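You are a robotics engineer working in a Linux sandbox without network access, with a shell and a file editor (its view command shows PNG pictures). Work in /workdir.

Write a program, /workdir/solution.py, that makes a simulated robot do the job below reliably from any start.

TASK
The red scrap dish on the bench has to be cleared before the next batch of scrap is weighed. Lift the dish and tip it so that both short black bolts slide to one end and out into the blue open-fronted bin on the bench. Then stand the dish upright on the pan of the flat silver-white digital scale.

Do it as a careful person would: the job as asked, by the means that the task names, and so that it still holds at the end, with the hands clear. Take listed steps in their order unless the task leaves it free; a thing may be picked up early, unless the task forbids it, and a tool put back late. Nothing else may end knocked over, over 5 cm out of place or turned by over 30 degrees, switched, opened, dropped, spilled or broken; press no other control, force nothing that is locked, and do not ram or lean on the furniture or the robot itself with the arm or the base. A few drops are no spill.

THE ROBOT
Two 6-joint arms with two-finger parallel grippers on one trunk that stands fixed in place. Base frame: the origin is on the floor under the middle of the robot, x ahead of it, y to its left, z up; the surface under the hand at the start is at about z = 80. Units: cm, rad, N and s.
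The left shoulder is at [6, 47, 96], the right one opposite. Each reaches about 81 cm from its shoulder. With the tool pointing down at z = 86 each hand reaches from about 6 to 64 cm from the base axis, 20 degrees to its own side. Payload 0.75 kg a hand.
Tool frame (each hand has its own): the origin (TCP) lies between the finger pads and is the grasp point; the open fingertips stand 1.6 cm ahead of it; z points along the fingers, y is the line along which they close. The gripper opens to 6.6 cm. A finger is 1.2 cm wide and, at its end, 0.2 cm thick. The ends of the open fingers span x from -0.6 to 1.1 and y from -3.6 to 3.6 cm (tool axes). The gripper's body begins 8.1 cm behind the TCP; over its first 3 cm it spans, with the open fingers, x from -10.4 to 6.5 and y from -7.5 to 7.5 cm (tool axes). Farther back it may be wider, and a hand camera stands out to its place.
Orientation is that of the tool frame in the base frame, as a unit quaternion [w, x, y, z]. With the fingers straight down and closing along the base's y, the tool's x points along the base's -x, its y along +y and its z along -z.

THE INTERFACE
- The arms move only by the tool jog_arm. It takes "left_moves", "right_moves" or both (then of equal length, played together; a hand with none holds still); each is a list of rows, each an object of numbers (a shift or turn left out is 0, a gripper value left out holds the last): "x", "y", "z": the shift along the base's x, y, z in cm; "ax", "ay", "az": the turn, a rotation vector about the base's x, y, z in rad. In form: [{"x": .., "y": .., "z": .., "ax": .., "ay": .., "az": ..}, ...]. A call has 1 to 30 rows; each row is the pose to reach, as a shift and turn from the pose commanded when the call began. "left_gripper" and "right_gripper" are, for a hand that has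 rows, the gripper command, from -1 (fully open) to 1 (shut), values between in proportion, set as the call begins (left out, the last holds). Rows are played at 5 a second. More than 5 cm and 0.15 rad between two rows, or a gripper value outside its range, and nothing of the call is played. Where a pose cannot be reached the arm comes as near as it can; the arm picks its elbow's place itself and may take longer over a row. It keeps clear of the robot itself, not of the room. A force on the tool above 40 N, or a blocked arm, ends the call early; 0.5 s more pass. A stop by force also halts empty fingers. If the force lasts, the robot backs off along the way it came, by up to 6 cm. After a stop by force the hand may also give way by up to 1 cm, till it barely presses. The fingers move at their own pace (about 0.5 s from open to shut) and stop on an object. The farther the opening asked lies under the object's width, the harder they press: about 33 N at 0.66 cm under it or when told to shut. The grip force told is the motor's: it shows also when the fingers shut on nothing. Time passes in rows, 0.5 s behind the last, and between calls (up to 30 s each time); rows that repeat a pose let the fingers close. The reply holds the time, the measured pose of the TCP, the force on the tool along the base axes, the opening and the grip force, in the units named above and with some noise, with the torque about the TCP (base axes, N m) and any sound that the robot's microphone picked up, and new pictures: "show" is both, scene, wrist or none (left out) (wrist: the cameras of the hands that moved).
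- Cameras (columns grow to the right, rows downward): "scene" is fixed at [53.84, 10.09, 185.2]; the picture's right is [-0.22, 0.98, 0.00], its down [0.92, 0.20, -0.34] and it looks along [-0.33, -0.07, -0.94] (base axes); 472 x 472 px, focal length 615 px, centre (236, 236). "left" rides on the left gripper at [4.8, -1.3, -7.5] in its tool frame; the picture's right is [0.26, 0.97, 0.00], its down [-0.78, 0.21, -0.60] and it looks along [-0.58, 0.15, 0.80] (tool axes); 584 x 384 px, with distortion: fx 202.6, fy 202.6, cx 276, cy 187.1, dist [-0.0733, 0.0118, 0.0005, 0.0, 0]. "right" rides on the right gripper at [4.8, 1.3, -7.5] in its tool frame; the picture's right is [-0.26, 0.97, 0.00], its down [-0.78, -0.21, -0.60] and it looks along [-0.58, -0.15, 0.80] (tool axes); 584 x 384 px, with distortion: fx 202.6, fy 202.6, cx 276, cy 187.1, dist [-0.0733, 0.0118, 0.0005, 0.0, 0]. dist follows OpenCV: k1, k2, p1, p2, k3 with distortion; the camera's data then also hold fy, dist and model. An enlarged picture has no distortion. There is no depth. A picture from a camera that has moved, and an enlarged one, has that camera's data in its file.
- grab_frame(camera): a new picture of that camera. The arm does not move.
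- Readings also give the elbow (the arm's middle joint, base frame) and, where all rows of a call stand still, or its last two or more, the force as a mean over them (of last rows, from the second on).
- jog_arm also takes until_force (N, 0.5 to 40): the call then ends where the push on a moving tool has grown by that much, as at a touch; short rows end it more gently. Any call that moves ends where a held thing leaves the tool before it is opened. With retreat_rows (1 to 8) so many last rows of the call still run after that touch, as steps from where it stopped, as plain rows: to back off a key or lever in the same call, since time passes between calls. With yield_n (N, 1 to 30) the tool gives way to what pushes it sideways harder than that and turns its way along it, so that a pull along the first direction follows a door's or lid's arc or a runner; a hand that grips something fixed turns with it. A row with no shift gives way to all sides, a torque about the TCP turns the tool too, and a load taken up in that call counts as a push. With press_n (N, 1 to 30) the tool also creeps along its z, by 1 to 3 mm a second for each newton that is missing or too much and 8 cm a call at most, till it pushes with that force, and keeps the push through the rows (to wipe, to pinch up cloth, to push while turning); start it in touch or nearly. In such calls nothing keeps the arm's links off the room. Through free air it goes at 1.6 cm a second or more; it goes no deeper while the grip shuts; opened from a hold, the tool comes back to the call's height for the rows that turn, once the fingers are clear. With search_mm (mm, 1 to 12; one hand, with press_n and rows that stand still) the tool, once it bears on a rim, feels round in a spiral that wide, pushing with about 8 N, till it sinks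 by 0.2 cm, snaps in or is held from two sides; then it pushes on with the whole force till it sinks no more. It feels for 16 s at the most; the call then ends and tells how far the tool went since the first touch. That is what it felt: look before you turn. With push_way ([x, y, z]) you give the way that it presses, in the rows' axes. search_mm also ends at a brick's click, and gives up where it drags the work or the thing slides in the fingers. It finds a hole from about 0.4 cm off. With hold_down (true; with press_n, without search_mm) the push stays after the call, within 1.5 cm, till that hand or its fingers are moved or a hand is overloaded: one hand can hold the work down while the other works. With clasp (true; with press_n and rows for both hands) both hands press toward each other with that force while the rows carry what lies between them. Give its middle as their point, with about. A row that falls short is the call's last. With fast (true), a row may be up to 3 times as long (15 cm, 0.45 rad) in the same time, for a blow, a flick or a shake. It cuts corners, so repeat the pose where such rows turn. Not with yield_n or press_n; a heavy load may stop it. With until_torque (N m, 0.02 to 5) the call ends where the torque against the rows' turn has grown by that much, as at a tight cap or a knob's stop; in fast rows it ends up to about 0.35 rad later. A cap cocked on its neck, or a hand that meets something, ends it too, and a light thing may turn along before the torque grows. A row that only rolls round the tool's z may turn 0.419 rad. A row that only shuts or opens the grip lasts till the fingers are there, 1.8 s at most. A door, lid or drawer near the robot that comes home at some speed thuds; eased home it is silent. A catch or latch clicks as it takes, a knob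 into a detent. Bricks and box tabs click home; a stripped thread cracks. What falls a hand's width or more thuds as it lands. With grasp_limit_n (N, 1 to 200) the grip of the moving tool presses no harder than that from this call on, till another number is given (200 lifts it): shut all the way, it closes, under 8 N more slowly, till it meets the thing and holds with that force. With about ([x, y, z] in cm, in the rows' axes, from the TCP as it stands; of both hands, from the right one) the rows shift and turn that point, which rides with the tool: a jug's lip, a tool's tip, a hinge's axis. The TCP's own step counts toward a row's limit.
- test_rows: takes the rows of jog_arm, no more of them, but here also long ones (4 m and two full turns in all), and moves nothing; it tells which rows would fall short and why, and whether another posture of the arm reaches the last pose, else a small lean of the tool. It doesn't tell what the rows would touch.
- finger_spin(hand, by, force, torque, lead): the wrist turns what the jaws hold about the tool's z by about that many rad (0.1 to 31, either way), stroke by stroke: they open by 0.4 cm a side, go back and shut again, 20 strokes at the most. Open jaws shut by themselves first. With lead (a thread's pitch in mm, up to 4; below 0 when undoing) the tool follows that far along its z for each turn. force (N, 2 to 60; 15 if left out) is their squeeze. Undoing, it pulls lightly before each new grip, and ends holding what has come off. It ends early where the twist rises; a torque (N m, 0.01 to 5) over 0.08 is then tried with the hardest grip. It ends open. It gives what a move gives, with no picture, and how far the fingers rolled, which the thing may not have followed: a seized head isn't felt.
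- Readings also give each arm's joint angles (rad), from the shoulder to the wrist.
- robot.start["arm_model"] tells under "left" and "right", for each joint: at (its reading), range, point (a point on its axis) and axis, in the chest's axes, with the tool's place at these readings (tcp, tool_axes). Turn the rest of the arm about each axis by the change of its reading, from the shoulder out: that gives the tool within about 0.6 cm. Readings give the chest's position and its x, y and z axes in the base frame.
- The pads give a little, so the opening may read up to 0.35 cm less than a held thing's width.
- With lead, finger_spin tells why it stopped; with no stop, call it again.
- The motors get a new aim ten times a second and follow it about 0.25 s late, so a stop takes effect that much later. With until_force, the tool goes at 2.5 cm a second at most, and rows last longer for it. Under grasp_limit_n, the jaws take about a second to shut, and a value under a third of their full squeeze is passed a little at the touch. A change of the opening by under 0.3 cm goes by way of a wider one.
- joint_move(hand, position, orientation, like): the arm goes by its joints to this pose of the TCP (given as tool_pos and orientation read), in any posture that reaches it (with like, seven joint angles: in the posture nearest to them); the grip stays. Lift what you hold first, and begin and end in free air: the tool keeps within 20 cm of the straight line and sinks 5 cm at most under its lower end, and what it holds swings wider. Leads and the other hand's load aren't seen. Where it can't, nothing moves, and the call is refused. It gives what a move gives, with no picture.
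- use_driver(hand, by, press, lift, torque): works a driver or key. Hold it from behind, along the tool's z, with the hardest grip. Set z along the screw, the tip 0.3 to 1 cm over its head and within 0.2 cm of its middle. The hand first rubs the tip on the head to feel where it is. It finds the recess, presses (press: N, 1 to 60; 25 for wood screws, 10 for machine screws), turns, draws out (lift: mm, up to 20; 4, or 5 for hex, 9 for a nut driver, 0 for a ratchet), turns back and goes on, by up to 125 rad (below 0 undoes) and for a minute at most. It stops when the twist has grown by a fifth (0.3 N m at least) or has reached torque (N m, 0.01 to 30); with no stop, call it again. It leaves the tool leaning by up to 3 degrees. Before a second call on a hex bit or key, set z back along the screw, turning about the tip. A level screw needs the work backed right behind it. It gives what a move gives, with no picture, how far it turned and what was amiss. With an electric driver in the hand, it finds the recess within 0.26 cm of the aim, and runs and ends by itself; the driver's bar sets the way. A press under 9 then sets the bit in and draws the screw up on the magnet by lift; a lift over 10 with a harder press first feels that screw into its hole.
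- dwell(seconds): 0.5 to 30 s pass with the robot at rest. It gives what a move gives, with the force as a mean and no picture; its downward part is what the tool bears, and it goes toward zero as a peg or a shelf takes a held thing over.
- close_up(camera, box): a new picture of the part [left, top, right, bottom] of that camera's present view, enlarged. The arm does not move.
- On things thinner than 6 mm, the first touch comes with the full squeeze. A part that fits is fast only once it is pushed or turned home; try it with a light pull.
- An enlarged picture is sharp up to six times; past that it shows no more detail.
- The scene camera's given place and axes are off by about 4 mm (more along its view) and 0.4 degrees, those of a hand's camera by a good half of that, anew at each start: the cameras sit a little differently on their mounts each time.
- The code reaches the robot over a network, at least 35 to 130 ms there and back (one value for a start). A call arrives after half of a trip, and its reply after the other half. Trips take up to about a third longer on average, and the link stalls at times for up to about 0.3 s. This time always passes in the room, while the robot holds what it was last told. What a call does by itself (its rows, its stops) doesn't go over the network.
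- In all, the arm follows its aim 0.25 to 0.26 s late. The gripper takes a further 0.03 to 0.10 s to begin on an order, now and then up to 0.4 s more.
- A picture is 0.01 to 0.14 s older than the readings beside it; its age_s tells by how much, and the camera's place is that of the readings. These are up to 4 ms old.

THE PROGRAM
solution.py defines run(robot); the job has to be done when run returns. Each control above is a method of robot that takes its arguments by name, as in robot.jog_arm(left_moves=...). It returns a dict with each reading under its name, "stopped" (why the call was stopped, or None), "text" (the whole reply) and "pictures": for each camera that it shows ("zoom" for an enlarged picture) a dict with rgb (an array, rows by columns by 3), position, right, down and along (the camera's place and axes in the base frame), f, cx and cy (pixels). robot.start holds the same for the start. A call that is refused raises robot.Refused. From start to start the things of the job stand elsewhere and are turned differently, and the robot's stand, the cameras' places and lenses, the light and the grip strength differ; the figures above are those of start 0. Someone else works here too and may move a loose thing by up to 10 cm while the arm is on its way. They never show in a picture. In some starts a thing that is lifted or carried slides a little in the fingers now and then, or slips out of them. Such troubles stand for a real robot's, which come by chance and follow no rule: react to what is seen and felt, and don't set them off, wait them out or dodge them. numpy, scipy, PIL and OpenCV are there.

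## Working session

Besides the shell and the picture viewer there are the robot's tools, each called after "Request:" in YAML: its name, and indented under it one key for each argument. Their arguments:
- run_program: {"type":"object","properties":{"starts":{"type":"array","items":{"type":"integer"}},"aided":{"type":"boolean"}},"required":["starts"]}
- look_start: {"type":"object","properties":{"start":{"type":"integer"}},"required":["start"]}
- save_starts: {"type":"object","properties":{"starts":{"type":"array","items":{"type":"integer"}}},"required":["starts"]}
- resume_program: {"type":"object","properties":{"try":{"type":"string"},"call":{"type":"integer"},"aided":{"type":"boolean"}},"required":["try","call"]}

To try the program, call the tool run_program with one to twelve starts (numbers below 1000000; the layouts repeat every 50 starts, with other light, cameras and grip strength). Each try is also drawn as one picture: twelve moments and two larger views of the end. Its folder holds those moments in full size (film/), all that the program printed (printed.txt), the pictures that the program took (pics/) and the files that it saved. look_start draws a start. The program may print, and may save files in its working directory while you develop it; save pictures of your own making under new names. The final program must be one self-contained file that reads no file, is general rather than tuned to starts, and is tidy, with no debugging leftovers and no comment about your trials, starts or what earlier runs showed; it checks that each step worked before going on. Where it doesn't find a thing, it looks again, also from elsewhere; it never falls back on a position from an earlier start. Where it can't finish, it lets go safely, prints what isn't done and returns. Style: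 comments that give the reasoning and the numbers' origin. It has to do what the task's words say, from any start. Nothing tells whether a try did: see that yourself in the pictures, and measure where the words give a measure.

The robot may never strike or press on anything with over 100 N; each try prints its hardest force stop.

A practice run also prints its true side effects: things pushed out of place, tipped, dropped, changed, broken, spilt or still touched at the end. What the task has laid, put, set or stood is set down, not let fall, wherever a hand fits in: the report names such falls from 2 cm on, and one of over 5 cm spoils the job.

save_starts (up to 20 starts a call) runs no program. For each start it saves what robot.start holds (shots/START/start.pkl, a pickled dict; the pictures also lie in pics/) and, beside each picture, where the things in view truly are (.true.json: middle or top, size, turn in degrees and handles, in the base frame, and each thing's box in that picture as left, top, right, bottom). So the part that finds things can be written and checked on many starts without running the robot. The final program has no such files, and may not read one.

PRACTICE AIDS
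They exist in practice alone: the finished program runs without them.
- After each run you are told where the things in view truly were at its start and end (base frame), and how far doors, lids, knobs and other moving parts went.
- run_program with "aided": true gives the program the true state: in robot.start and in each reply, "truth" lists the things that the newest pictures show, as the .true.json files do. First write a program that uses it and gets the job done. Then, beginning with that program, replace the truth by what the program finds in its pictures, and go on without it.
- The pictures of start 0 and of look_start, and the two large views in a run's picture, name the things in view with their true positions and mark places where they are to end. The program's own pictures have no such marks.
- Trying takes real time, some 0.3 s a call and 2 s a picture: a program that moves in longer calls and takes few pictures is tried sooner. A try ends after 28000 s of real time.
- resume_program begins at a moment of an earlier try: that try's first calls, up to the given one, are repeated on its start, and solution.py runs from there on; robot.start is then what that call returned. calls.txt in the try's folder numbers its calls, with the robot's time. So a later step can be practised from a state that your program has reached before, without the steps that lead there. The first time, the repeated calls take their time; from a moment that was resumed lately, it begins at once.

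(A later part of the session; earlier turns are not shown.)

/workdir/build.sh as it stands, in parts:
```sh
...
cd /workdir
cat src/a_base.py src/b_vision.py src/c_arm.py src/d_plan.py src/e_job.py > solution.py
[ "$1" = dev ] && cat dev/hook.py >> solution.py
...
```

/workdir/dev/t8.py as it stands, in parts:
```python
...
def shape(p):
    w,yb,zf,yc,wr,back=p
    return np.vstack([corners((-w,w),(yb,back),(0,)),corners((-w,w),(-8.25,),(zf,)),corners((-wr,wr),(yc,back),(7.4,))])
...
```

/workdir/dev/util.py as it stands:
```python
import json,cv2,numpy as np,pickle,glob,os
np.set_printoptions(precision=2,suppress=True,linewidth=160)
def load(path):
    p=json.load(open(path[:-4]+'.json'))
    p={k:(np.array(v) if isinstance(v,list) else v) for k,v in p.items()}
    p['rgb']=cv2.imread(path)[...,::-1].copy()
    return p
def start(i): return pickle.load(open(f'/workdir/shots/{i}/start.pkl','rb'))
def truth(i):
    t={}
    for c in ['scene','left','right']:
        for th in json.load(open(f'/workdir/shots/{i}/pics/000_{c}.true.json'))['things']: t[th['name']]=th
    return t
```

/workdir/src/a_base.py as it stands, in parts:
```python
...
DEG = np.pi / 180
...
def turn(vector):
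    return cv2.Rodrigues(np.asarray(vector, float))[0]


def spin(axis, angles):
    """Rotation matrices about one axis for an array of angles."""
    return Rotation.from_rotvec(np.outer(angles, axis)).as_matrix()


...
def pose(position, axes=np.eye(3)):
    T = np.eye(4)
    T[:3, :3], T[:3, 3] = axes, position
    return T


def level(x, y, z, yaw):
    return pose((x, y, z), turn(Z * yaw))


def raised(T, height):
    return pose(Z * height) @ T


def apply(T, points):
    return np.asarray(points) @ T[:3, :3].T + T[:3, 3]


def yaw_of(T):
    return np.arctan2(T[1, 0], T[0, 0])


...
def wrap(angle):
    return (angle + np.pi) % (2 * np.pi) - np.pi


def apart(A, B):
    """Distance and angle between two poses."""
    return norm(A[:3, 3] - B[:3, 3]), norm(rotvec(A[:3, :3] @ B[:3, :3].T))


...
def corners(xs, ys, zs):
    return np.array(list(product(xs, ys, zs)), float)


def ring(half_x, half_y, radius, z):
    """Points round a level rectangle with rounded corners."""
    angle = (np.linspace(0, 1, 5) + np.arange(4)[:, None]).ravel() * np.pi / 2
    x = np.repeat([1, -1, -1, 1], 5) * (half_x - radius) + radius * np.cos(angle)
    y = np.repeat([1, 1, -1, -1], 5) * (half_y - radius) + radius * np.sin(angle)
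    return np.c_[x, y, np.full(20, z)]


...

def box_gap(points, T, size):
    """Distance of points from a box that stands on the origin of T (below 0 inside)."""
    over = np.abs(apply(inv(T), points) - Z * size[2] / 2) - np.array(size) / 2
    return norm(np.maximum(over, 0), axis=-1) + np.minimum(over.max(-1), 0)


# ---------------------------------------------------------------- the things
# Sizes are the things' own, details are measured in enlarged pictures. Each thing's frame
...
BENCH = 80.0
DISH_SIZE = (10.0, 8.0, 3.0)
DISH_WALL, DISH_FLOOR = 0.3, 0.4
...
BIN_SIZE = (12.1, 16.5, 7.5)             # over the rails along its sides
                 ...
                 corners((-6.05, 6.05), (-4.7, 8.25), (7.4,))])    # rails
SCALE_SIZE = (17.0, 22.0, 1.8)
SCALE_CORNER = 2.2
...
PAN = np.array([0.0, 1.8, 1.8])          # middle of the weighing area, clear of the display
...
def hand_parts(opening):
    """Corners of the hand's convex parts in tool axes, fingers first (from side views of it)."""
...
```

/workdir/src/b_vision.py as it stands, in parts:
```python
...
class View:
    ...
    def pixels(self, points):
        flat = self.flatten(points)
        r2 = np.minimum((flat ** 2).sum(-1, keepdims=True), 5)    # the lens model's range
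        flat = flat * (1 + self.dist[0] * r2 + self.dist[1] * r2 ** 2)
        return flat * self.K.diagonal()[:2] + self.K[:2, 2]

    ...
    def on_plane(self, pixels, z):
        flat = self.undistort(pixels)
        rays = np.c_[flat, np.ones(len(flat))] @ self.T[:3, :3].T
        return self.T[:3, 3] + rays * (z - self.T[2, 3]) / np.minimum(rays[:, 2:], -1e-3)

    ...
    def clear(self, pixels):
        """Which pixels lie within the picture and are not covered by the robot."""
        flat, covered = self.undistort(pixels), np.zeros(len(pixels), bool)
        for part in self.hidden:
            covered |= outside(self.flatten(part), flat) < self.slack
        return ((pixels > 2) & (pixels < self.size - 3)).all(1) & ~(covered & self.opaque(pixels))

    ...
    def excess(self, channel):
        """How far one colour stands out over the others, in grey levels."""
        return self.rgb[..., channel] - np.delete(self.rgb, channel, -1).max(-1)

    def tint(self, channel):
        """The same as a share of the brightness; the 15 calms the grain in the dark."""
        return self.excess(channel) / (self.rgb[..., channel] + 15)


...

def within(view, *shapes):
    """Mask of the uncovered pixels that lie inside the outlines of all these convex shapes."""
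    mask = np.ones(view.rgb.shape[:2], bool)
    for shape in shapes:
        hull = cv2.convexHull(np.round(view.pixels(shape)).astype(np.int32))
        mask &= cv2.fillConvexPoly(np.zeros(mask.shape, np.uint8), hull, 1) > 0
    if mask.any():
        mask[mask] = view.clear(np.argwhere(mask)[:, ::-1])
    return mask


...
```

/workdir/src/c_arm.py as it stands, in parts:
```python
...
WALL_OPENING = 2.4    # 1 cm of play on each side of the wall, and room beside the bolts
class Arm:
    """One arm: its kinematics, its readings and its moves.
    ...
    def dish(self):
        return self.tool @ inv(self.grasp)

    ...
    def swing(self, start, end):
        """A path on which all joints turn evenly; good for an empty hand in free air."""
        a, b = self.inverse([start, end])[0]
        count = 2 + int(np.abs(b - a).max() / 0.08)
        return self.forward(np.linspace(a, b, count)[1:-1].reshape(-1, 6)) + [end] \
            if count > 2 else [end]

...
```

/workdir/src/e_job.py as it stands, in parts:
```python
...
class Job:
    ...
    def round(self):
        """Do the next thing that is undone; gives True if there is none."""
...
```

```bash
cd /workdir && cp -r src dev/src_v1 && python3 - <<'E'
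import re
p='src/a_base.py'; s=open(p).read()
old=s[s.index('def box_gap'):s.index('# ---------------------------------------------------------------- the things')]
new='''def corner_gap(a, b):
    """Distance from a square corner, given the distances from its two faces (below 0 inside)."""
    return np.hypot(np.maximum(a, 0), np.maximum(b, 0)) + np.minimum(np.maximum(a, b), 0)


def ground_gap(points, T, size):
    """Level distance of points from the ground plan of a box that stands at T."""
    over = np.abs(apply(inv(T), points)) - np.array(size) / 2
    return corner_gap(over[..., 0], over[..., 1])


'''
s=s.replace(old,new)
s=s.replace('''SCALE_SIZE = (17.0''','''BIN_MOUTH = np.vstack([corners((-5.2, 5.2), (-7.9,), (3.4,)),
                       corners((-5.2, 5.2), (-4.7, 7.9), (7.4,))])
SCALE_SIZE = (17.0''')
open(p,'w').write(s)

p='src/b_vision.py'; s=open(p).read()
old=s[s.index('def within(view'):]
new='''def within(view, shape):
    """Mask of the uncovered pixels that lie inside the outline of a convex shape."""
    hull = cv2.convexHull(np.round(view.pixels(shape)).astype(np.int32))
    mask = cv2.fillConvexPoly(np.zeros(view.rgb.shape[:2], np.uint8), hull, 1) > 0
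    if mask.any():
        mask[mask] = view.clear(np.argwhere(mask)[:, ::-1])
    return mask


def disc(diameter):
    size = max(3, int(diameter) | 1)
    return cv2.getStructuringElement(cv2.MORPH_ELLIPSE, (size, size))


def bolts_in(view, mask, middle):
    """Places of the bolts that a mask shows near the point `middle`, and at its height.

    A bolt covers 2 to 3.2 cm^2 whichever way it lies; a patch of over 4 is two bolts.
    """
    per_cm = view.K[0, 0] / ((middle - view.T[:3, 3]) @ view.T[:3, 2])
    mask = cv2.morphologyEx(mask.astype(np.uint8), cv2.MORPH_CLOSE, disc(0.3 * per_cm))
    mask = cv2.morphologyEx(mask, cv2.MORPH_OPEN, disc(0.45 * per_cm))
    _, _, stats, centres = cv2.connectedComponentsWithStats(mask)
    places = []
    for area, centre in zip(stats[1:, cv2.CC_STAT_AREA] / per_cm ** 2, centres[1:]):
        if 0.6 < area < 9:
            places += [view.on_plane(centre, middle[2])[0]] * (2 if area > 4 else 1)
    return places


def bolts_in_dish(view, dish):
    """Within the rim, all that is not red is a bolt."""
    mask = within(view, apply(dish, ring(4.7, 3.7, 0.8, 3.0))) & (view.tint(0) < 0.14)
    return bolts_in(view, mask, apply(dish, Z * 1.6))


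def bolts_in_bin(view, bin_pose):
    """Even the shaded corners keep a third of the bin's blue; a bolt has less than a fifth."""
    mouth, blue = within(view, apply(bin_pose, BIN_MOUTH)), view.excess(2)
    if not mouth.any():
        return []
    return bolts_in(view, mouth & (blue < 0.23 * np.median(blue[mouth])), apply(bin_pose, Z * 1.2))
'''
s=s.replace(old,new)
open(p,'w').write(s)
E
cat > src/d_plan.py <<'E'


# ---------------------------------------------------------------- planning

MARGIN = 1.3          # least gap to anything: the readings are off by about 1 cm
SIDE_MARGIN = 3.0     # the same, plus up to 1.7 cm that friction bends a long move
CARRY_MARGIN = 3.7    # the same, plus 0.7 cm for the sag of the held dish
HOVER = 3.3           # over the grasp: the fingertips are then 1.2 cm above the rim
STAGE = 8.0           # over the grasp: the hand's camera has the whole dish in view
TIP_STEP = 5          # degrees between the poses of the tipping
LAST_LOOK = 70        # degrees; the end wall still holds the bolts safely
FULL_TIP = 125        # 90 degrees bring the end wall level, and steel slides off it at 20 more
UTMOST_TIP = 145      # for a bolt that has not left by then


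def hand_points():
    """Points along all edges of the hand, and how much of the margin each may use up."""
    points, allowance = [], []
    for index, part in enumerate(hand_parts(WALL_OPENING)):
        pairs = np.array([(a, b) for i, a in enumerate(part) for b in part[:i]])
        shares = np.linspace(0, 1, 7)[:, None, None]
        dense = (pairs[:, 0] * shares + pairs[:, 1] * (1 - shares)).reshape(-1, 3)
        dense = np.vstack([part, dense[np.unique(np.round(dense / 2), axis=0,
                                                 return_index=True)[1]]])
        points.append(dense)
        # The fingertips are guided by the hand's camera, so they may come 1 cm nearer.
        allowance.append(np.full(len(dense), 1.0 if index in (0, 2) else 0.0))
    return np.vstack(points), np.concatenate(allowance)


HAND_POINTS, HAND_ALLOWANCE = hand_points()
DISH_POINTS = np.vstack([ring(5, 4, 1.1, 0), corners((-2.5, 0, 2.5), (-4, 0, 4), (0,)),
                         corners((-5, 5), (0,), (0,))])


def swept(path, points):
    path = np.asarray(path)
    return points @ path[:, :3, :3].transpose(0, 2, 1) + path[:, None, :3, 3]


@dataclass
class World:
    """What was last seen. `back` is the x at which the working strip of the bench ends."""
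    dish: np.ndarray = None
    bin: np.ndarray = None
    scale: np.ndarray = None
    back: float = None

    def blocks(self, points):
        """For each thing in the way, the points' level distance from it and the z of its top."""
        x, y = points[..., 0], points[..., 1]
        return [(ground_gap(points, self.bin, BIN_SIZE), BENCH + BIN_SIZE[2]),
                (ground_gap(points, self.scale, SCALE_SIZE), BENCH + SCALE_SIZE[2]),
                (x - 22, 84),                                    # the robot's stand
                (np.hypot(x - 6, np.abs(y) - 47) - 11, 101),     # the arms' bases
                # Behind the strip stand fixtures as high as the bin, and then tall tools.
                (self.back + 4 - x, 88), (self.back + 11 - x, 130)]

    def gaps(self, points):
        z = points[..., 2]
        return np.min([z - BENCH] + [corner_gap(gap, z - top) for gap, top in self.blocks(points)],
                      axis=0)

    def hand_gap(self, path):
        return (self.gaps(swept(path, HAND_POINTS)) + HAND_ALLOWANCE).min()

    def lift_needed(self, points):
        """How far each row of points must rise to pass safely over all that is not tall."""
        tops = [np.where(gap < SIDE_MARGIN, top, BENCH)
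                for gap, top in self.blocks(points) if top < BENCH + 10]
        return (np.max(tops, axis=0) + CARRY_MARGIN - points[..., 2]).max(-1)


def pinch(end, side, along, lean):
    """The tool's pose in the dish's frame for a pinch on a long wall.

    The fingers lean toward the pouring end (`end` is its sign on the dish's x), with the
    camera on that side. The lean is taken off the angle that the wrist must turn through
    to tip the dish, and it lengthens the reach. The fingertips stay 0.5 cm off the floor.
    """
    z = X * end * np.sin(lean) - Z * np.cos(lean)
    x = X * end * np.cos(lean) + Z * np.sin(lean)
    return pose((end * along, side * (DISH_SIZE[1] - DISH_WALL) / 2, DISH_FLOOR + 2.2),
                np.c_[x, np.cross(z, x), z])


def lip_of(grasp):
    """The middle of the rim at the pouring end, which is on the camera's side of the hand."""
    return np.array([np.sign(grasp[0, 0]) * DISH_SIZE[0] / 2, 0, DISH_SIZE[2]])


def can_hold(world, arm, dish, grasp):
    """Whether the arm can go straight down to this grasp and up again."""
    path = [raised(dish @ grasp, height) for height in (STAGE, HOVER, 0)]
    return arm.leeway(path) > 0.1 and world.hand_gap(path) > MARGIN


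def grasps(world, arm, dish, bolts=()):
    """The pinches that the arm can take, with their costs, best first."""
    bolts = apply(inv(dish), np.reshape(bolts, (-1, 3)))
    found = []
    for end, side, along, lean in product((1, -1), (1, -1), (-1.5, 0.0, 1.5), (30, 20, 10, 0)):
        grasp = pinch(end, side, along, lean * DEG)
        if can_hold(world, arm, dish, grasp):
            # The inner finger needs a patch of 3.2 x 2.2 cm along the wall, free of bolts.
            crowding = max((min(2.5 - abs(x - grasp[0, 3]), 3.1 - abs(y - grasp[1, 3]))
                            for x, y, _ in bolts), default=0.0)
            ease = min(arm.leeway([dish @ grasp]), 0.3)
            found.append((3 * max(crowding, 0) + 0.3 * along - 0.05 * lean - 2 * ease, grasp))
    return sorted(found, key=lambda entry: entry[0])


def carry_path(world, arm, grasp, start, end):
    """Tool poses that take the level dish from pose to pose as low as is safe, or None."""
    turning = wrap(yaw_of(end) - yaw_of(start))
    turns = [turning] + ([turning - np.sign(turning) * 2 * np.pi] if abs(turning) > 1 else [])
    shares = np.linspace(0, 1, 25)
    body = np.vstack([DISH_POINTS, apply(grasp, HAND_POINTS)])
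    # The turn may come late or early, and the way may bow toward the arm's shoulder:
    # either keeps the wrist within reach while it swings round the dish.
    for bow, whole_turn, (begin, finish) in product((0, 6, 12), turns,
                                                    ((0, 1), (0.4, 1), (0, 0.6))):
        places = start[:2, 3] + np.outer(shares, end[:2, 3] - start[:2, 3])
        inward = arm.shoulder[:2] - places
        places += bow * np.sin(np.pi * shares)[:, None] * inward / norm(inward, axis=1)[:, None]
        yaws = yaw_of(start) + whole_turn * np.clip((shares - begin) / (finish - begin), 0, 1)
        across = [level(*place, BENCH, yaw) for place, yaw in zip(places, yaws)]
        if arm.leeway([raised(T, 8) @ grasp for T in across[2:]]) < -0.2:
            continue
        lifts = world.lift_needed(swept(across, body))
        lifts[[0, -1]] = np.maximum(lifts[[0, -1]], (start[2, 3] - BENCH, end[2, 3] - BENCH))
        # Ramps of 1 in 1.5 lead up to and down from each high place.
        lifts = (lifts - norm(places - places[:, None], axis=-1) / 1.5).max(-1)
        across = [raised(T, lift) for T, lift in zip(across, lifts)] + [end]
        path = [T @ grasp for T in across]
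        # A dish that has slid in the fingers may leave the arm tight at the very beginning.
        if (arm.leeway(path) > -0.1 and arm.leeway(path[2:]) > 0.06
                and min(world.hand_gap(path[2:]),
                        world.gaps(swept(across[2:], DISH_POINTS)).min()) > MARGIN):
            return path
    return None


def tipping(world, grasp, heading, lip_height):
    """Dish poses, TIP_STEP apart, that tip it about its lip, which stays over one spot."""
    lip = lip_of(grasp)
    # The bolts should land 1.8 cm behind the bin's middle, away from the low front; they
    # leave the lip with a little speed and come down about 1 cm beyond it.
    spot = apply(world.bin, Y * 1.8) - turn(Z * heading) @ X
    angles = np.arange(0, UTMOST_TIP + 1, TIP_STEP) * DEG
    # Until the dish is on end its bottom edge hangs under the lip, and the arm lags.
    heights = lip_height + np.maximum(np.cos(angles), 0) * (lip[2] + CARRY_MARGIN - MARGIN)
    return [pose((*spot[:2], height) - axes @ lip, axes) for height, axes in zip(
        heights, turn(Z * heading) @ spin(Y, angles) @ turn(Z * np.pi * (lip[0] < 0)))]


@dataclass
class Pour:
    cost: float
    way_there: list    # tool poses
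    tipping: list      # dish poses


def plan_pour(world, arm, grasp, start):
    """The heading that lets the lip stay lowest with room for the wrist, or None."""
    options = []
    for heading in np.arange(0, 360, 10) * DEG:
        for extra in (0.3, 1.0, 2.0, 3.5, 5.0, 7.0):
            dishes = tipping(world, grasp, heading, BENCH + BIN_SIZE[2] + MARGIN + extra)
            path = [T @ grasp for T in dishes[:FULL_TIP // TIP_STEP + 1]]
            leeway = arm.leeway(path)
            if leeway < -0.3:
                break
            gap = world.hand_gap(path[::-5]) if leeway > 0.08 else 0.0
            if gap > MARGIN + 0.3:
                options.append((extra - 0.7 * min(gap, 4) - 6 * min(leeway, 0.3), dishes))
                if gap > 4:
                    break
    for cost, dishes in sorted(options, key=lambda entry: entry[0])[:25]:
        way_there = carry_path(world, arm, grasp, start, dishes[0])
        if way_there:
            return Pour(cost, way_there, dishes)
    return None


def grasp_for_pouring(world, arm, dish, bolts):
    """The pinch that suits both the bolts' places and the pour, or None."""
    tried, options = [], []
    for cost, grasp in grasps(world, arm, dish, bolts):
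        # The two best for each wall and end are enough to choose from.
        kind = (grasp[0, 0] > 0, grasp[1, 3] > 0)
        if tried.count(kind) < 2:
            tried.append(kind)
            pour = plan_pour(world, arm, grasp, dish)
            if pour:
                options.append((cost + pour.cost, grasp))
    return min(options, key=lambda entry: entry[0])[1] if options else None


def plan_set_down(world, arm, grasp, start, spots):
    """The first of the spots on which the arm can stand the dish, and the way there; or None."""
    for spot in spots:
        if can_hold(world, arm, spot, grasp):
            path = carry_path(world, arm, grasp, start, raised(spot, CARRY_MARGIN))
            if path:
                return spot, path
    return None


def pan_spots(world, arm, grasp, start):
    """The middle of the pan with the dish turned this way or that, the easiest first."""
    spots = [level(*apply(world.scale, PAN), yaw_of(world.scale) + yaw * DEG)
             for yaw in range(0, 360, 30)]
    return sorted(spots, key=lambda T: apart(T, start)[1] - 10 * min(arm.leeway([T @ grasp]), 0.3))


def grasp_for_weighing(world, arm, dish):
    """A pinch with which the arm can take the dish to the pan, or None."""
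    for _, grasp in grasps(world, arm, dish):
        if plan_set_down(world, arm, grasp, dish, pan_spots(world, arm, grasp, dish)):
            return grasp
    return None


def bench_spots(world):
    """Free places for the dish between the two arms, the most open and central first."""
    found = []
    for behind, y, yaw in product((12, 14, 10, 16), range(-14, 15, 2), range(0, 360, 30)):
        # The strip is 23 cm deep, so these places lie within the bench's front edge.
        spot = level(world.back - behind, y, BENCH, yaw * DEG)
        points = apply(spot, DISH_POINTS)
        gap = min(ground_gap(points, world.bin, BIN_SIZE).min(),
                  ground_gap(points, world.scale, SCALE_SIZE).min())
        if gap > 2.5:
            found.append((0.15 * abs(y) + 0.1 * abs(behind - 13) + 0.02 * abs(yaw % 180 - 90)
                          - 0.5 * min(gap, 7), spot))
    return [spot for _, spot in sorted(found, key=lambda entry: entry[0])]


def free_path(world, arm, start, end):
    """A way for the empty hand that keeps above both of its ends and clear of everything."""
    def gap(path):
        dip = min(T[2, 3] for T in path) - min(start[2, 3], end[2, 3])
        return min(world.hand_gap(path), 5 + dip) if arm.leeway(path) > 0 else 0.0

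    ways = []
    for height in (0, 6, 12):
        first, last = (raised(T, height if T[2, 3] < 105 else 0) for T in (start, end))
        ways.append([first] + arm.swing(first, last) + [end])
    return max(ways, key=lambda path: min(gap(path), 4))
E
cat > dev/mc.py <<'E'
"""offline coverage of the planner: python3 dev/mc.py seed n"""
import sys,time;sys.path.insert(0,'dev')
from util import *
exec(''.join(open(f'src/{n}.py').read() for n in ('a_base','b_vision','c_arm','d_plan')))
class Rb: pass
def one(seed):
    rng=np.random.default_rng(seed)
    rb=Rb();rb.start=start(seed%20);L,R=Arm(rb,'left'),Arm(rb,'right')
    dx,dy=rng.choice([35,40]),rng.choice([-5,0,5])
    scale=level(dx+1,dy-22,80,-90*DEG)
    while True:
        B=level(rng.uniform(max(29,dx-6),dx+8),rng.uniform(15,35),80,rng.uniform(-np.pi,np.pi))
        d=level(dx,dy,80,90*DEG)
        if ground_gap(apply(d,DISH_POINTS),B,BIN_SIZE).min()>2.5: break
    w=World(d,B,scale,dx+12)
    def moved(d):
        while True:
            a=rng.uniform(0,7); m=level(*(d[:2,3]+rng.uniform(4,10)*np.array([np.cos(a),np.sin(a)])),80,yaw_of(d)+rng.uniform(-.5,.5))
            p=apply(m,DISH_POINTS)
            if min(ground_gap(p,B,BIN_SIZE).min(),ground_gap(p,scale,SCALE_SIZE).min())>0.7 and p[:,0].min()>dx-11.5: return m
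    if rng.random()<.4: w.dish=d=moved(d)
    t0=time.time(); o=f"{seed} bin {B[:2,3].round()} {np.degrees(yaw_of(B)):.0f} dish {d[:2,3].round()} "
    G=grasp_for_pouring(w,L,d,apply(d,[[1.5,0,1.6],[-1.5,0,1.6]]))
    if G is None: return o+f"NO POUR grasps L{len(grasps(w,L,d))} R{len(grasps(w,R,d))}"
    p=plan_pour(w,L,G,d); t1=time.time()
    o+=f"lip {apply(p.tipping[25],lip_of(G))[2]-80:.1f} maxz {max((T@inv(G))[2,3] for T in p.way_there)-80:.1f} "
    G2=pose((0,0,.4))@G@pose((0,0,0),turn(Y*rng.choice([-10,10])*DEG))
    p2=plan_pour(w,L,G2,p.way_there[-1]@inv(G2))
    o+='slid '+('NONE ' if p2 is None else f"{apply(p2.tipping[25],lip_of(G))[2]-80:.1f} ")
    s=plan_set_down(w,L,G2,p.way_there[-1]@inv(G2),(s for s in bench_spots(w) if can_hold(w,L,s,G2) and grasp_for_weighing(w,R,s) is not None))
    if s is None: return o+"NO SPOT"
    m=moved(s[0]); t2=time.time()
    o+=f"spot {s[0][:2,3]} {np.degrees(yaw_of(s[0])):.0f} moved {m[:2,3].round()} "
    if grasp_for_weighing(w,R,m) is None: o+=f"NO WEIGH L{len(grasps(w,L,m))} R{len(grasps(w,R,m))} "
    return o+f"t {t1-t0:.0f} {t2-t1:.0f} {time.time()-t2:.0f}"
if __name__=='__main__':
    from multiprocessing import Pool
    with Pool(os.cpu_count()) as P:
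        for o in P.imap(one,range(int(sys.argv[1]),int(sys.argv[1])+int(sys.argv[2]))): print(o,flush=True)
E
nproc; OMP_NUM_THREADS=1 OPENBLAS_NUM_THREADS=1 timeout 560 python3 dev/mc.py 0 40
```

```text
2
0 bin [45. 33.] 38 dish [40.  0.] lip 9.1 maxz 11.7 slid 9.1 spot [40.  0.] 90 moved [49.  2.] t 2 1 0
1 bin [42. 18.] 162 dish [32. -3.] lip 12.3 maxz 14.7 slid 9.1 spot [31.  0.] 90 moved [32.  6.] t 3 0 0
2 bin [38. 31.] -147 dish [40. -5.] lip 9.1 maxz 11.5 slid 9.1 spot [40.  0.] 90 moved [41.  4.] t 2 0 0
3 bin [37. 31.] 30 dish [42. -9.] lip 9.1 maxz 11.5 slid 9.1 spot [40.  0.] 90 moved [45.  2.] t 1 0 0
4 bin [41. 35.] -151 dish [40.  5.] lip 9.1 maxz 11.5 slid 9.8 spot [40.  4.] 90 moved [44.  1.] t 3 1 0
5 bin [45. 25.] -77 dish [34.  8.] lip 9.1 maxz 11.5 slid 9.1 spot [40.  4.] -90 moved [46.  9.] t 3 1 0
6 bin [34. 22.] -45 dish [35.  0.] lip 12.3 maxz 14.7 slid 13.8 spot [35.  0.] 90 moved [35. -6.] t 2 1 0
7 bin [47. 31.] -99 dish [44. -1.] lip 9.1 maxz 11.5 slid 9.1 spot [40.  0.] 90 moved [34. -1.] t 2 1 0
8 bin [48. 21.] 104 dish [40. -5.] lip 9.1 maxz 11.5 slid 9.1 spot [40.  0.] 90 moved [34.  0.] t 1 1 0
9 bin [33. 27.] 100 dish [35.  5.] lip 9.1 maxz 11.5 slid 9.1 spot [35.  2.] 90 moved [44. -0.] t 3 1 0
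10 bin [37. 32.] -126 dish [40.  5.] lip 9.1 maxz 11.5 slid 13.8 spot [40.  4.] 90 moved [48.  8.] t 3 1 0
11 bin [36. 27.] -170 dish [39. -4.] lip 9.1 maxz 11.5 slid 9.1 spot [31.  0.] 90 moved [29. -6.] t 1 1 0
12 bin [47. 19.] -115 dish [40.  3.] lip 13.8 maxz 16.2 slid 13.8 spot [40.  0.] -90 moved [44. -1.] t 1 0 0
13 bin [46. 31.] -86 dish [47.  8.] lip 9.1 maxz 11.5 slid 9.1 spot [40.  4.] -90 moved [45.  7.] t 2 0 0
14 bin [34. 29.] 130 dish [35.  5.] lip 9.1 maxz 11.5 slid 13.8 spot [35.  4.] 90 moved [30.  2.] t 3 1 0
15 bin [39. 24.] 171 dish [40.  5.] lip 13.8 maxz 16.2 slid 15.8 spot [38.  4.] 90 moved [44.  4.] t 3 0 0
16 bin [37. 29.] -124 dish [40.  0.] lip 9.1 maxz 11.5 slid 9.1 spot [40.  0.] 90 moved [47.  5.] t 2 0 0
17 bin [36. 26.] -47 dish [34.  8.] lip 9.1 maxz 11.5 slid 10.8 spot [40.  4.] -90 moved [45.  5.] t 3 1 0
18 bin [44. 21.] -150 dish [40.  0.] lip 9.1 maxz 11.7 slid 9.1 spot [36.  0.] 90 moved [35. -7.] t 1 0 0
19 bin [47. 20.] -158 dish [35.  8.] lip 10.8 maxz 13.2 slid 9.1 spot [36.  0.] -90 moved [34. -6.] t 2 0 0
20 bin [40. 17.] 8 dish [40. -5.] lip 13.8 maxz 16.2 slid 15.8 spot [38. -4.] 90 moved [46.  2.] t 1 1 0
21 bin [37. 29.] -148 dish [35.  5.] lip 9.1 maxz 11.7 slid 9.1 spot [33.  4.] 90 moved [33. -1.] t 3 1 0
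22 bin [40. 35.] 127 dish [40.  0.] lip 9.1 maxz 11.5 slid 9.8 spot [40.  0.] 90 moved [34. -5.] t 2 1 0
23 bin [38. 32.] -107 dish [37. -2.] lip 9.1 maxz 11.5 slid 9.1 spot [35.  4.] 90 moved [41.  7.] t 2 1 0
24 bin [35. 26.] 2 dish [35. -5.] lip 9.1 maxz 11.5 slid 9.1 spot [35. -4.] 90 moved [39. -5.] t 2 1 0
25 bin [34. 19.] -48 dish [42.  5.] lip 13.8 maxz 16.2 slid 9.1 spot [42.  0.] 90 moved [42.  9.] t 2 1 0
26 bin [37. 16.] 77 dish [40.  0.] lip 13.8 maxz 16.2 slid 15.8 spot [36. -2.] 90 moved [35. -7.] t 2 1 0
27 bin [42. 31.] -176 dish [31. 14.] lip 10.8 maxz 13.2 slid 9.1 spot [35.  4.] -90 moved [44.  2.] t 3 1 0
28 bin [46. 30.] -168 dish [48.  0.] lip 9.1 maxz 11.7 slid 12.3 spot [40.  4.] 90 moved [36.  7.] t 1 1 0
29 bin [41. 25.] -85 dish [46. -4.] lip 9.1 maxz 11.5 slid 9.1 spot [40. -2.] 90 moved [39.  7.] t 1 1 0
30 bin [35. 17.] 33 dish [35. -5.] lip 13.8 maxz 16.2 slid 15.8 spot [33. -6.] 90 moved [30. -2.] t 1 0 0
31 bin [35. 28.] -10 dish [40.  5.] lip 9.1 maxz 11.5 slid 9.1 spot [42.  4.] 90 moved [47.  6.] NO WEIGH L15 R0 t 3 1 0
32 bin [42. 23.] -64 dish [40. -5.] lip 9.1 maxz 11.5 slid 9.1 spot [40.  0.] 90 moved [47.  4.] t 2 1 0
33 bin [42. 33.] -88 dish [40.  0.] lip 9.1 maxz 11.5 slid 9.1 spot [40.  0.] 90 moved [44. -6.] t 2 1 0
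34 bin [41. 20.] 54 dish [35. -5.] lip 9.1 maxz 11.7 slid 9.8 spot [35.  0.] 90 moved [44. -1.] t 2 1 0
35 bin [35. 34.] 161 dish [42.  0.] lip 9.1 maxz 11.5 slid 9.1 spot [35.  0.] 90 moved [44.  0.] t 2 1 0
36 bin [35. 33.] -35 dish [35. -5.] lip 9.1 maxz 11.5 slid 9.1 spot [35.  0.] 90 moved [38.  5.] t 2 0 0
37 bin [33. 24.] 173 dish [36. -0.] lip 9.1 maxz 11.5 slid 9.1 spot [33.  4.] 60 moved [38.  7.] NO WEIGH L30 R0 t 2 1 0
38 bin [32. 29.] 48 dish [35.  0.] lip 9.1 maxz 11.5 slid 9.8 spot [35.  0.] 90 moved [41. -3.] t 2 1 0
39 bin [42. 18.] -70 dish [40.  0.] lip 13.8 maxz 16.2 slid 15.8 spot [36. -2.] -90 moved [39.  3.] t 2 1 0
```

```bash
cd /workdir && cat > dev/t18.py <<'E'
import sys,time;sys.path.insert(0,'dev')
from util import *
exec(''.join(open(f'src/{n}.py').read() for n in ('a_base','b_vision','c_arm','d_plan')))
class Rb: pass
for i in range(20):
    rb=Rb();rb.start=start(i);t=truth(i);L,R=Arm(rb,'left'),Arm(rb,'right')
    g=lambda n:level(*t[n]['centre'][:2],80,t[n]['yaw']*DEG)
    w=World(g('scrap dish'),g('reject bin'),g('digital scale'),t['digital scale']['centre'][0]+11)
    o=f"{i} bin {w.bin[:2,3].round()} {t['reject bin']['yaw']:.0f} dish {w.dish[:2,3]} "
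    for lean in (30,40):
      for along in (-1.5,0):
        best=None
        for end,side in product((1,-1),(1,-1)):
            G=pinch(end,side,along,lean*DEG)
            if not can_hold(w,L,w.dish,G): continue
            p=plan_pour(w,L,G,w.dish)
            if p and (best is None or p.cost<best[0].cost): best=p,G
        if best is None: o+=' | none'; continue
        p,G=best;path=[T@G for T in p.tipping[:26]]
        o+=f" | {apply(p.tipping[25],lip_of(G))[2]-80:.1f} g{w.hand_gap(path):.1f} l{L.leeway(path):.2f} h{np.degrees(yaw_of(p.tipping[0]))+180*(G[0,0]<0):.0f}"
    print(o,flush=True)
E
python3 dev/t18.py
```

```text
0 bin [33. 24.] -103 dish [35.  5.]  | none | 9.1 g2.5 l0.33 h70 | none | none
1 bin [32. 32.] 87 dish [35.  0.]  | 9.1 g3.3 l0.28 h90 | 9.1 g2.4 l0.24 h90 | 9.1 g4.1 l0.34 h60 | 9.1 g3.4 l0.34 h90
2 bin [37. 22.] 133 dish [40.  0.]  | none | 9.1 g2.1 l0.44 h-150 | none | none
3 bin [39. 20.] 61 dish [35.  0.]  | none | none | none | none
4 bin [37. 21.] -179 dish [40. -5.]  | none | 9.1 g2.4 l0.35 h-160 | none | none
5 bin [38. 25.] -98 dish [35. -5.]  | 9.1 g3.3 l0.37 h70 | 9.1 g2.5 l0.39 h70 | 9.1 g4.3 l0.36 h60 | 9.1 g3.4 l0.44 h80
6 bin [35. 22.] -100 dish [35.  0.]  | none | 9.1 g2.5 l0.33 h90 | none | none
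7 bin [38. 34.] -151 dish [35.  5.]  | 9.1 g3.1 l0.37 h-130 | 9.1 g2.3 l0.33 h-130 | 9.1 g4.3 l0.45 h-130 | 9.1 g3.4 l0.41 h-130
8 bin [35. 31.] 124 dish [35.  0.]  | 9.1 g2.9 l0.31 h-130 | 9.1 g2.0 l0.33 h-150 | 9.1 g4.3 l0.36 h-140 | 9.1 g3.2 l0.32 h-140
9 bin [36. 34.] -95 dish [35.  0.]  | 9.1 g3.3 l0.34 h80 | 9.1 g2.5 l0.32 h80 | 9.1 g4.6 l0.35 h70 | 9.1 g3.4 l0.40 h80
10 bin [42. 26.] -15 dish [40.  0.]  | 9.1 g2.9 l0.27 h90 | 9.1 g2.0 l0.33 h90 | none | none
11 bin [41. 28.] 93 dish [35.  5.]  | none | 9.1 g2.5 l0.35 h80 | none | none
12 bin [42. 34.] 163 dish [35.  5.]  | 9.1 g1.9 l0.29 h-120 | 9.1 g1.8 l0.21 h-110 | 9.1 g3.9 l0.29 h-110 | 9.1 g2.9 l0.32 h-110
13 bin [29. 31.] -13 dish [35.  0.]  | 9.1 g2.9 l0.34 h80 | 9.1 g2.0 l0.30 h80 | 9.1 g4.1 l0.33 h60 | 9.1 g3.2 l0.34 h90
14 bin [38. 31.] 145 dish [40.  5.]  | 9.1 g2.9 l0.32 h-130 | 9.1 g2.1 l0.34 h-130 | none | none
15 bin [38. 22.] 156 dish [35. -5.]  | 9.1 g1.7 l0.21 h-130 | 9.1 g2.1 l0.10 h-120 | none | 9.1 g1.9 l0.34 h-130
16 bin [40. 30.] 129 dish [35.  0.]  | 9.1 g2.9 l0.33 h-130 | 9.1 g2.1 l0.35 h-130 | 9.1 g4.2 l0.44 h-130 | 9.1 g3.2 l0.46 h-130
17 bin [39. 23.] 173 dish [35.  0.]  | none | none | none | none
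18 bin [46. 24.] 166 dish [40.  5.]  | none | none | none | none
19 bin [43. 16.] 3 dish [35.  0.]  | none | 12.3 g1.7 l0.24 h-130 | none | none
```

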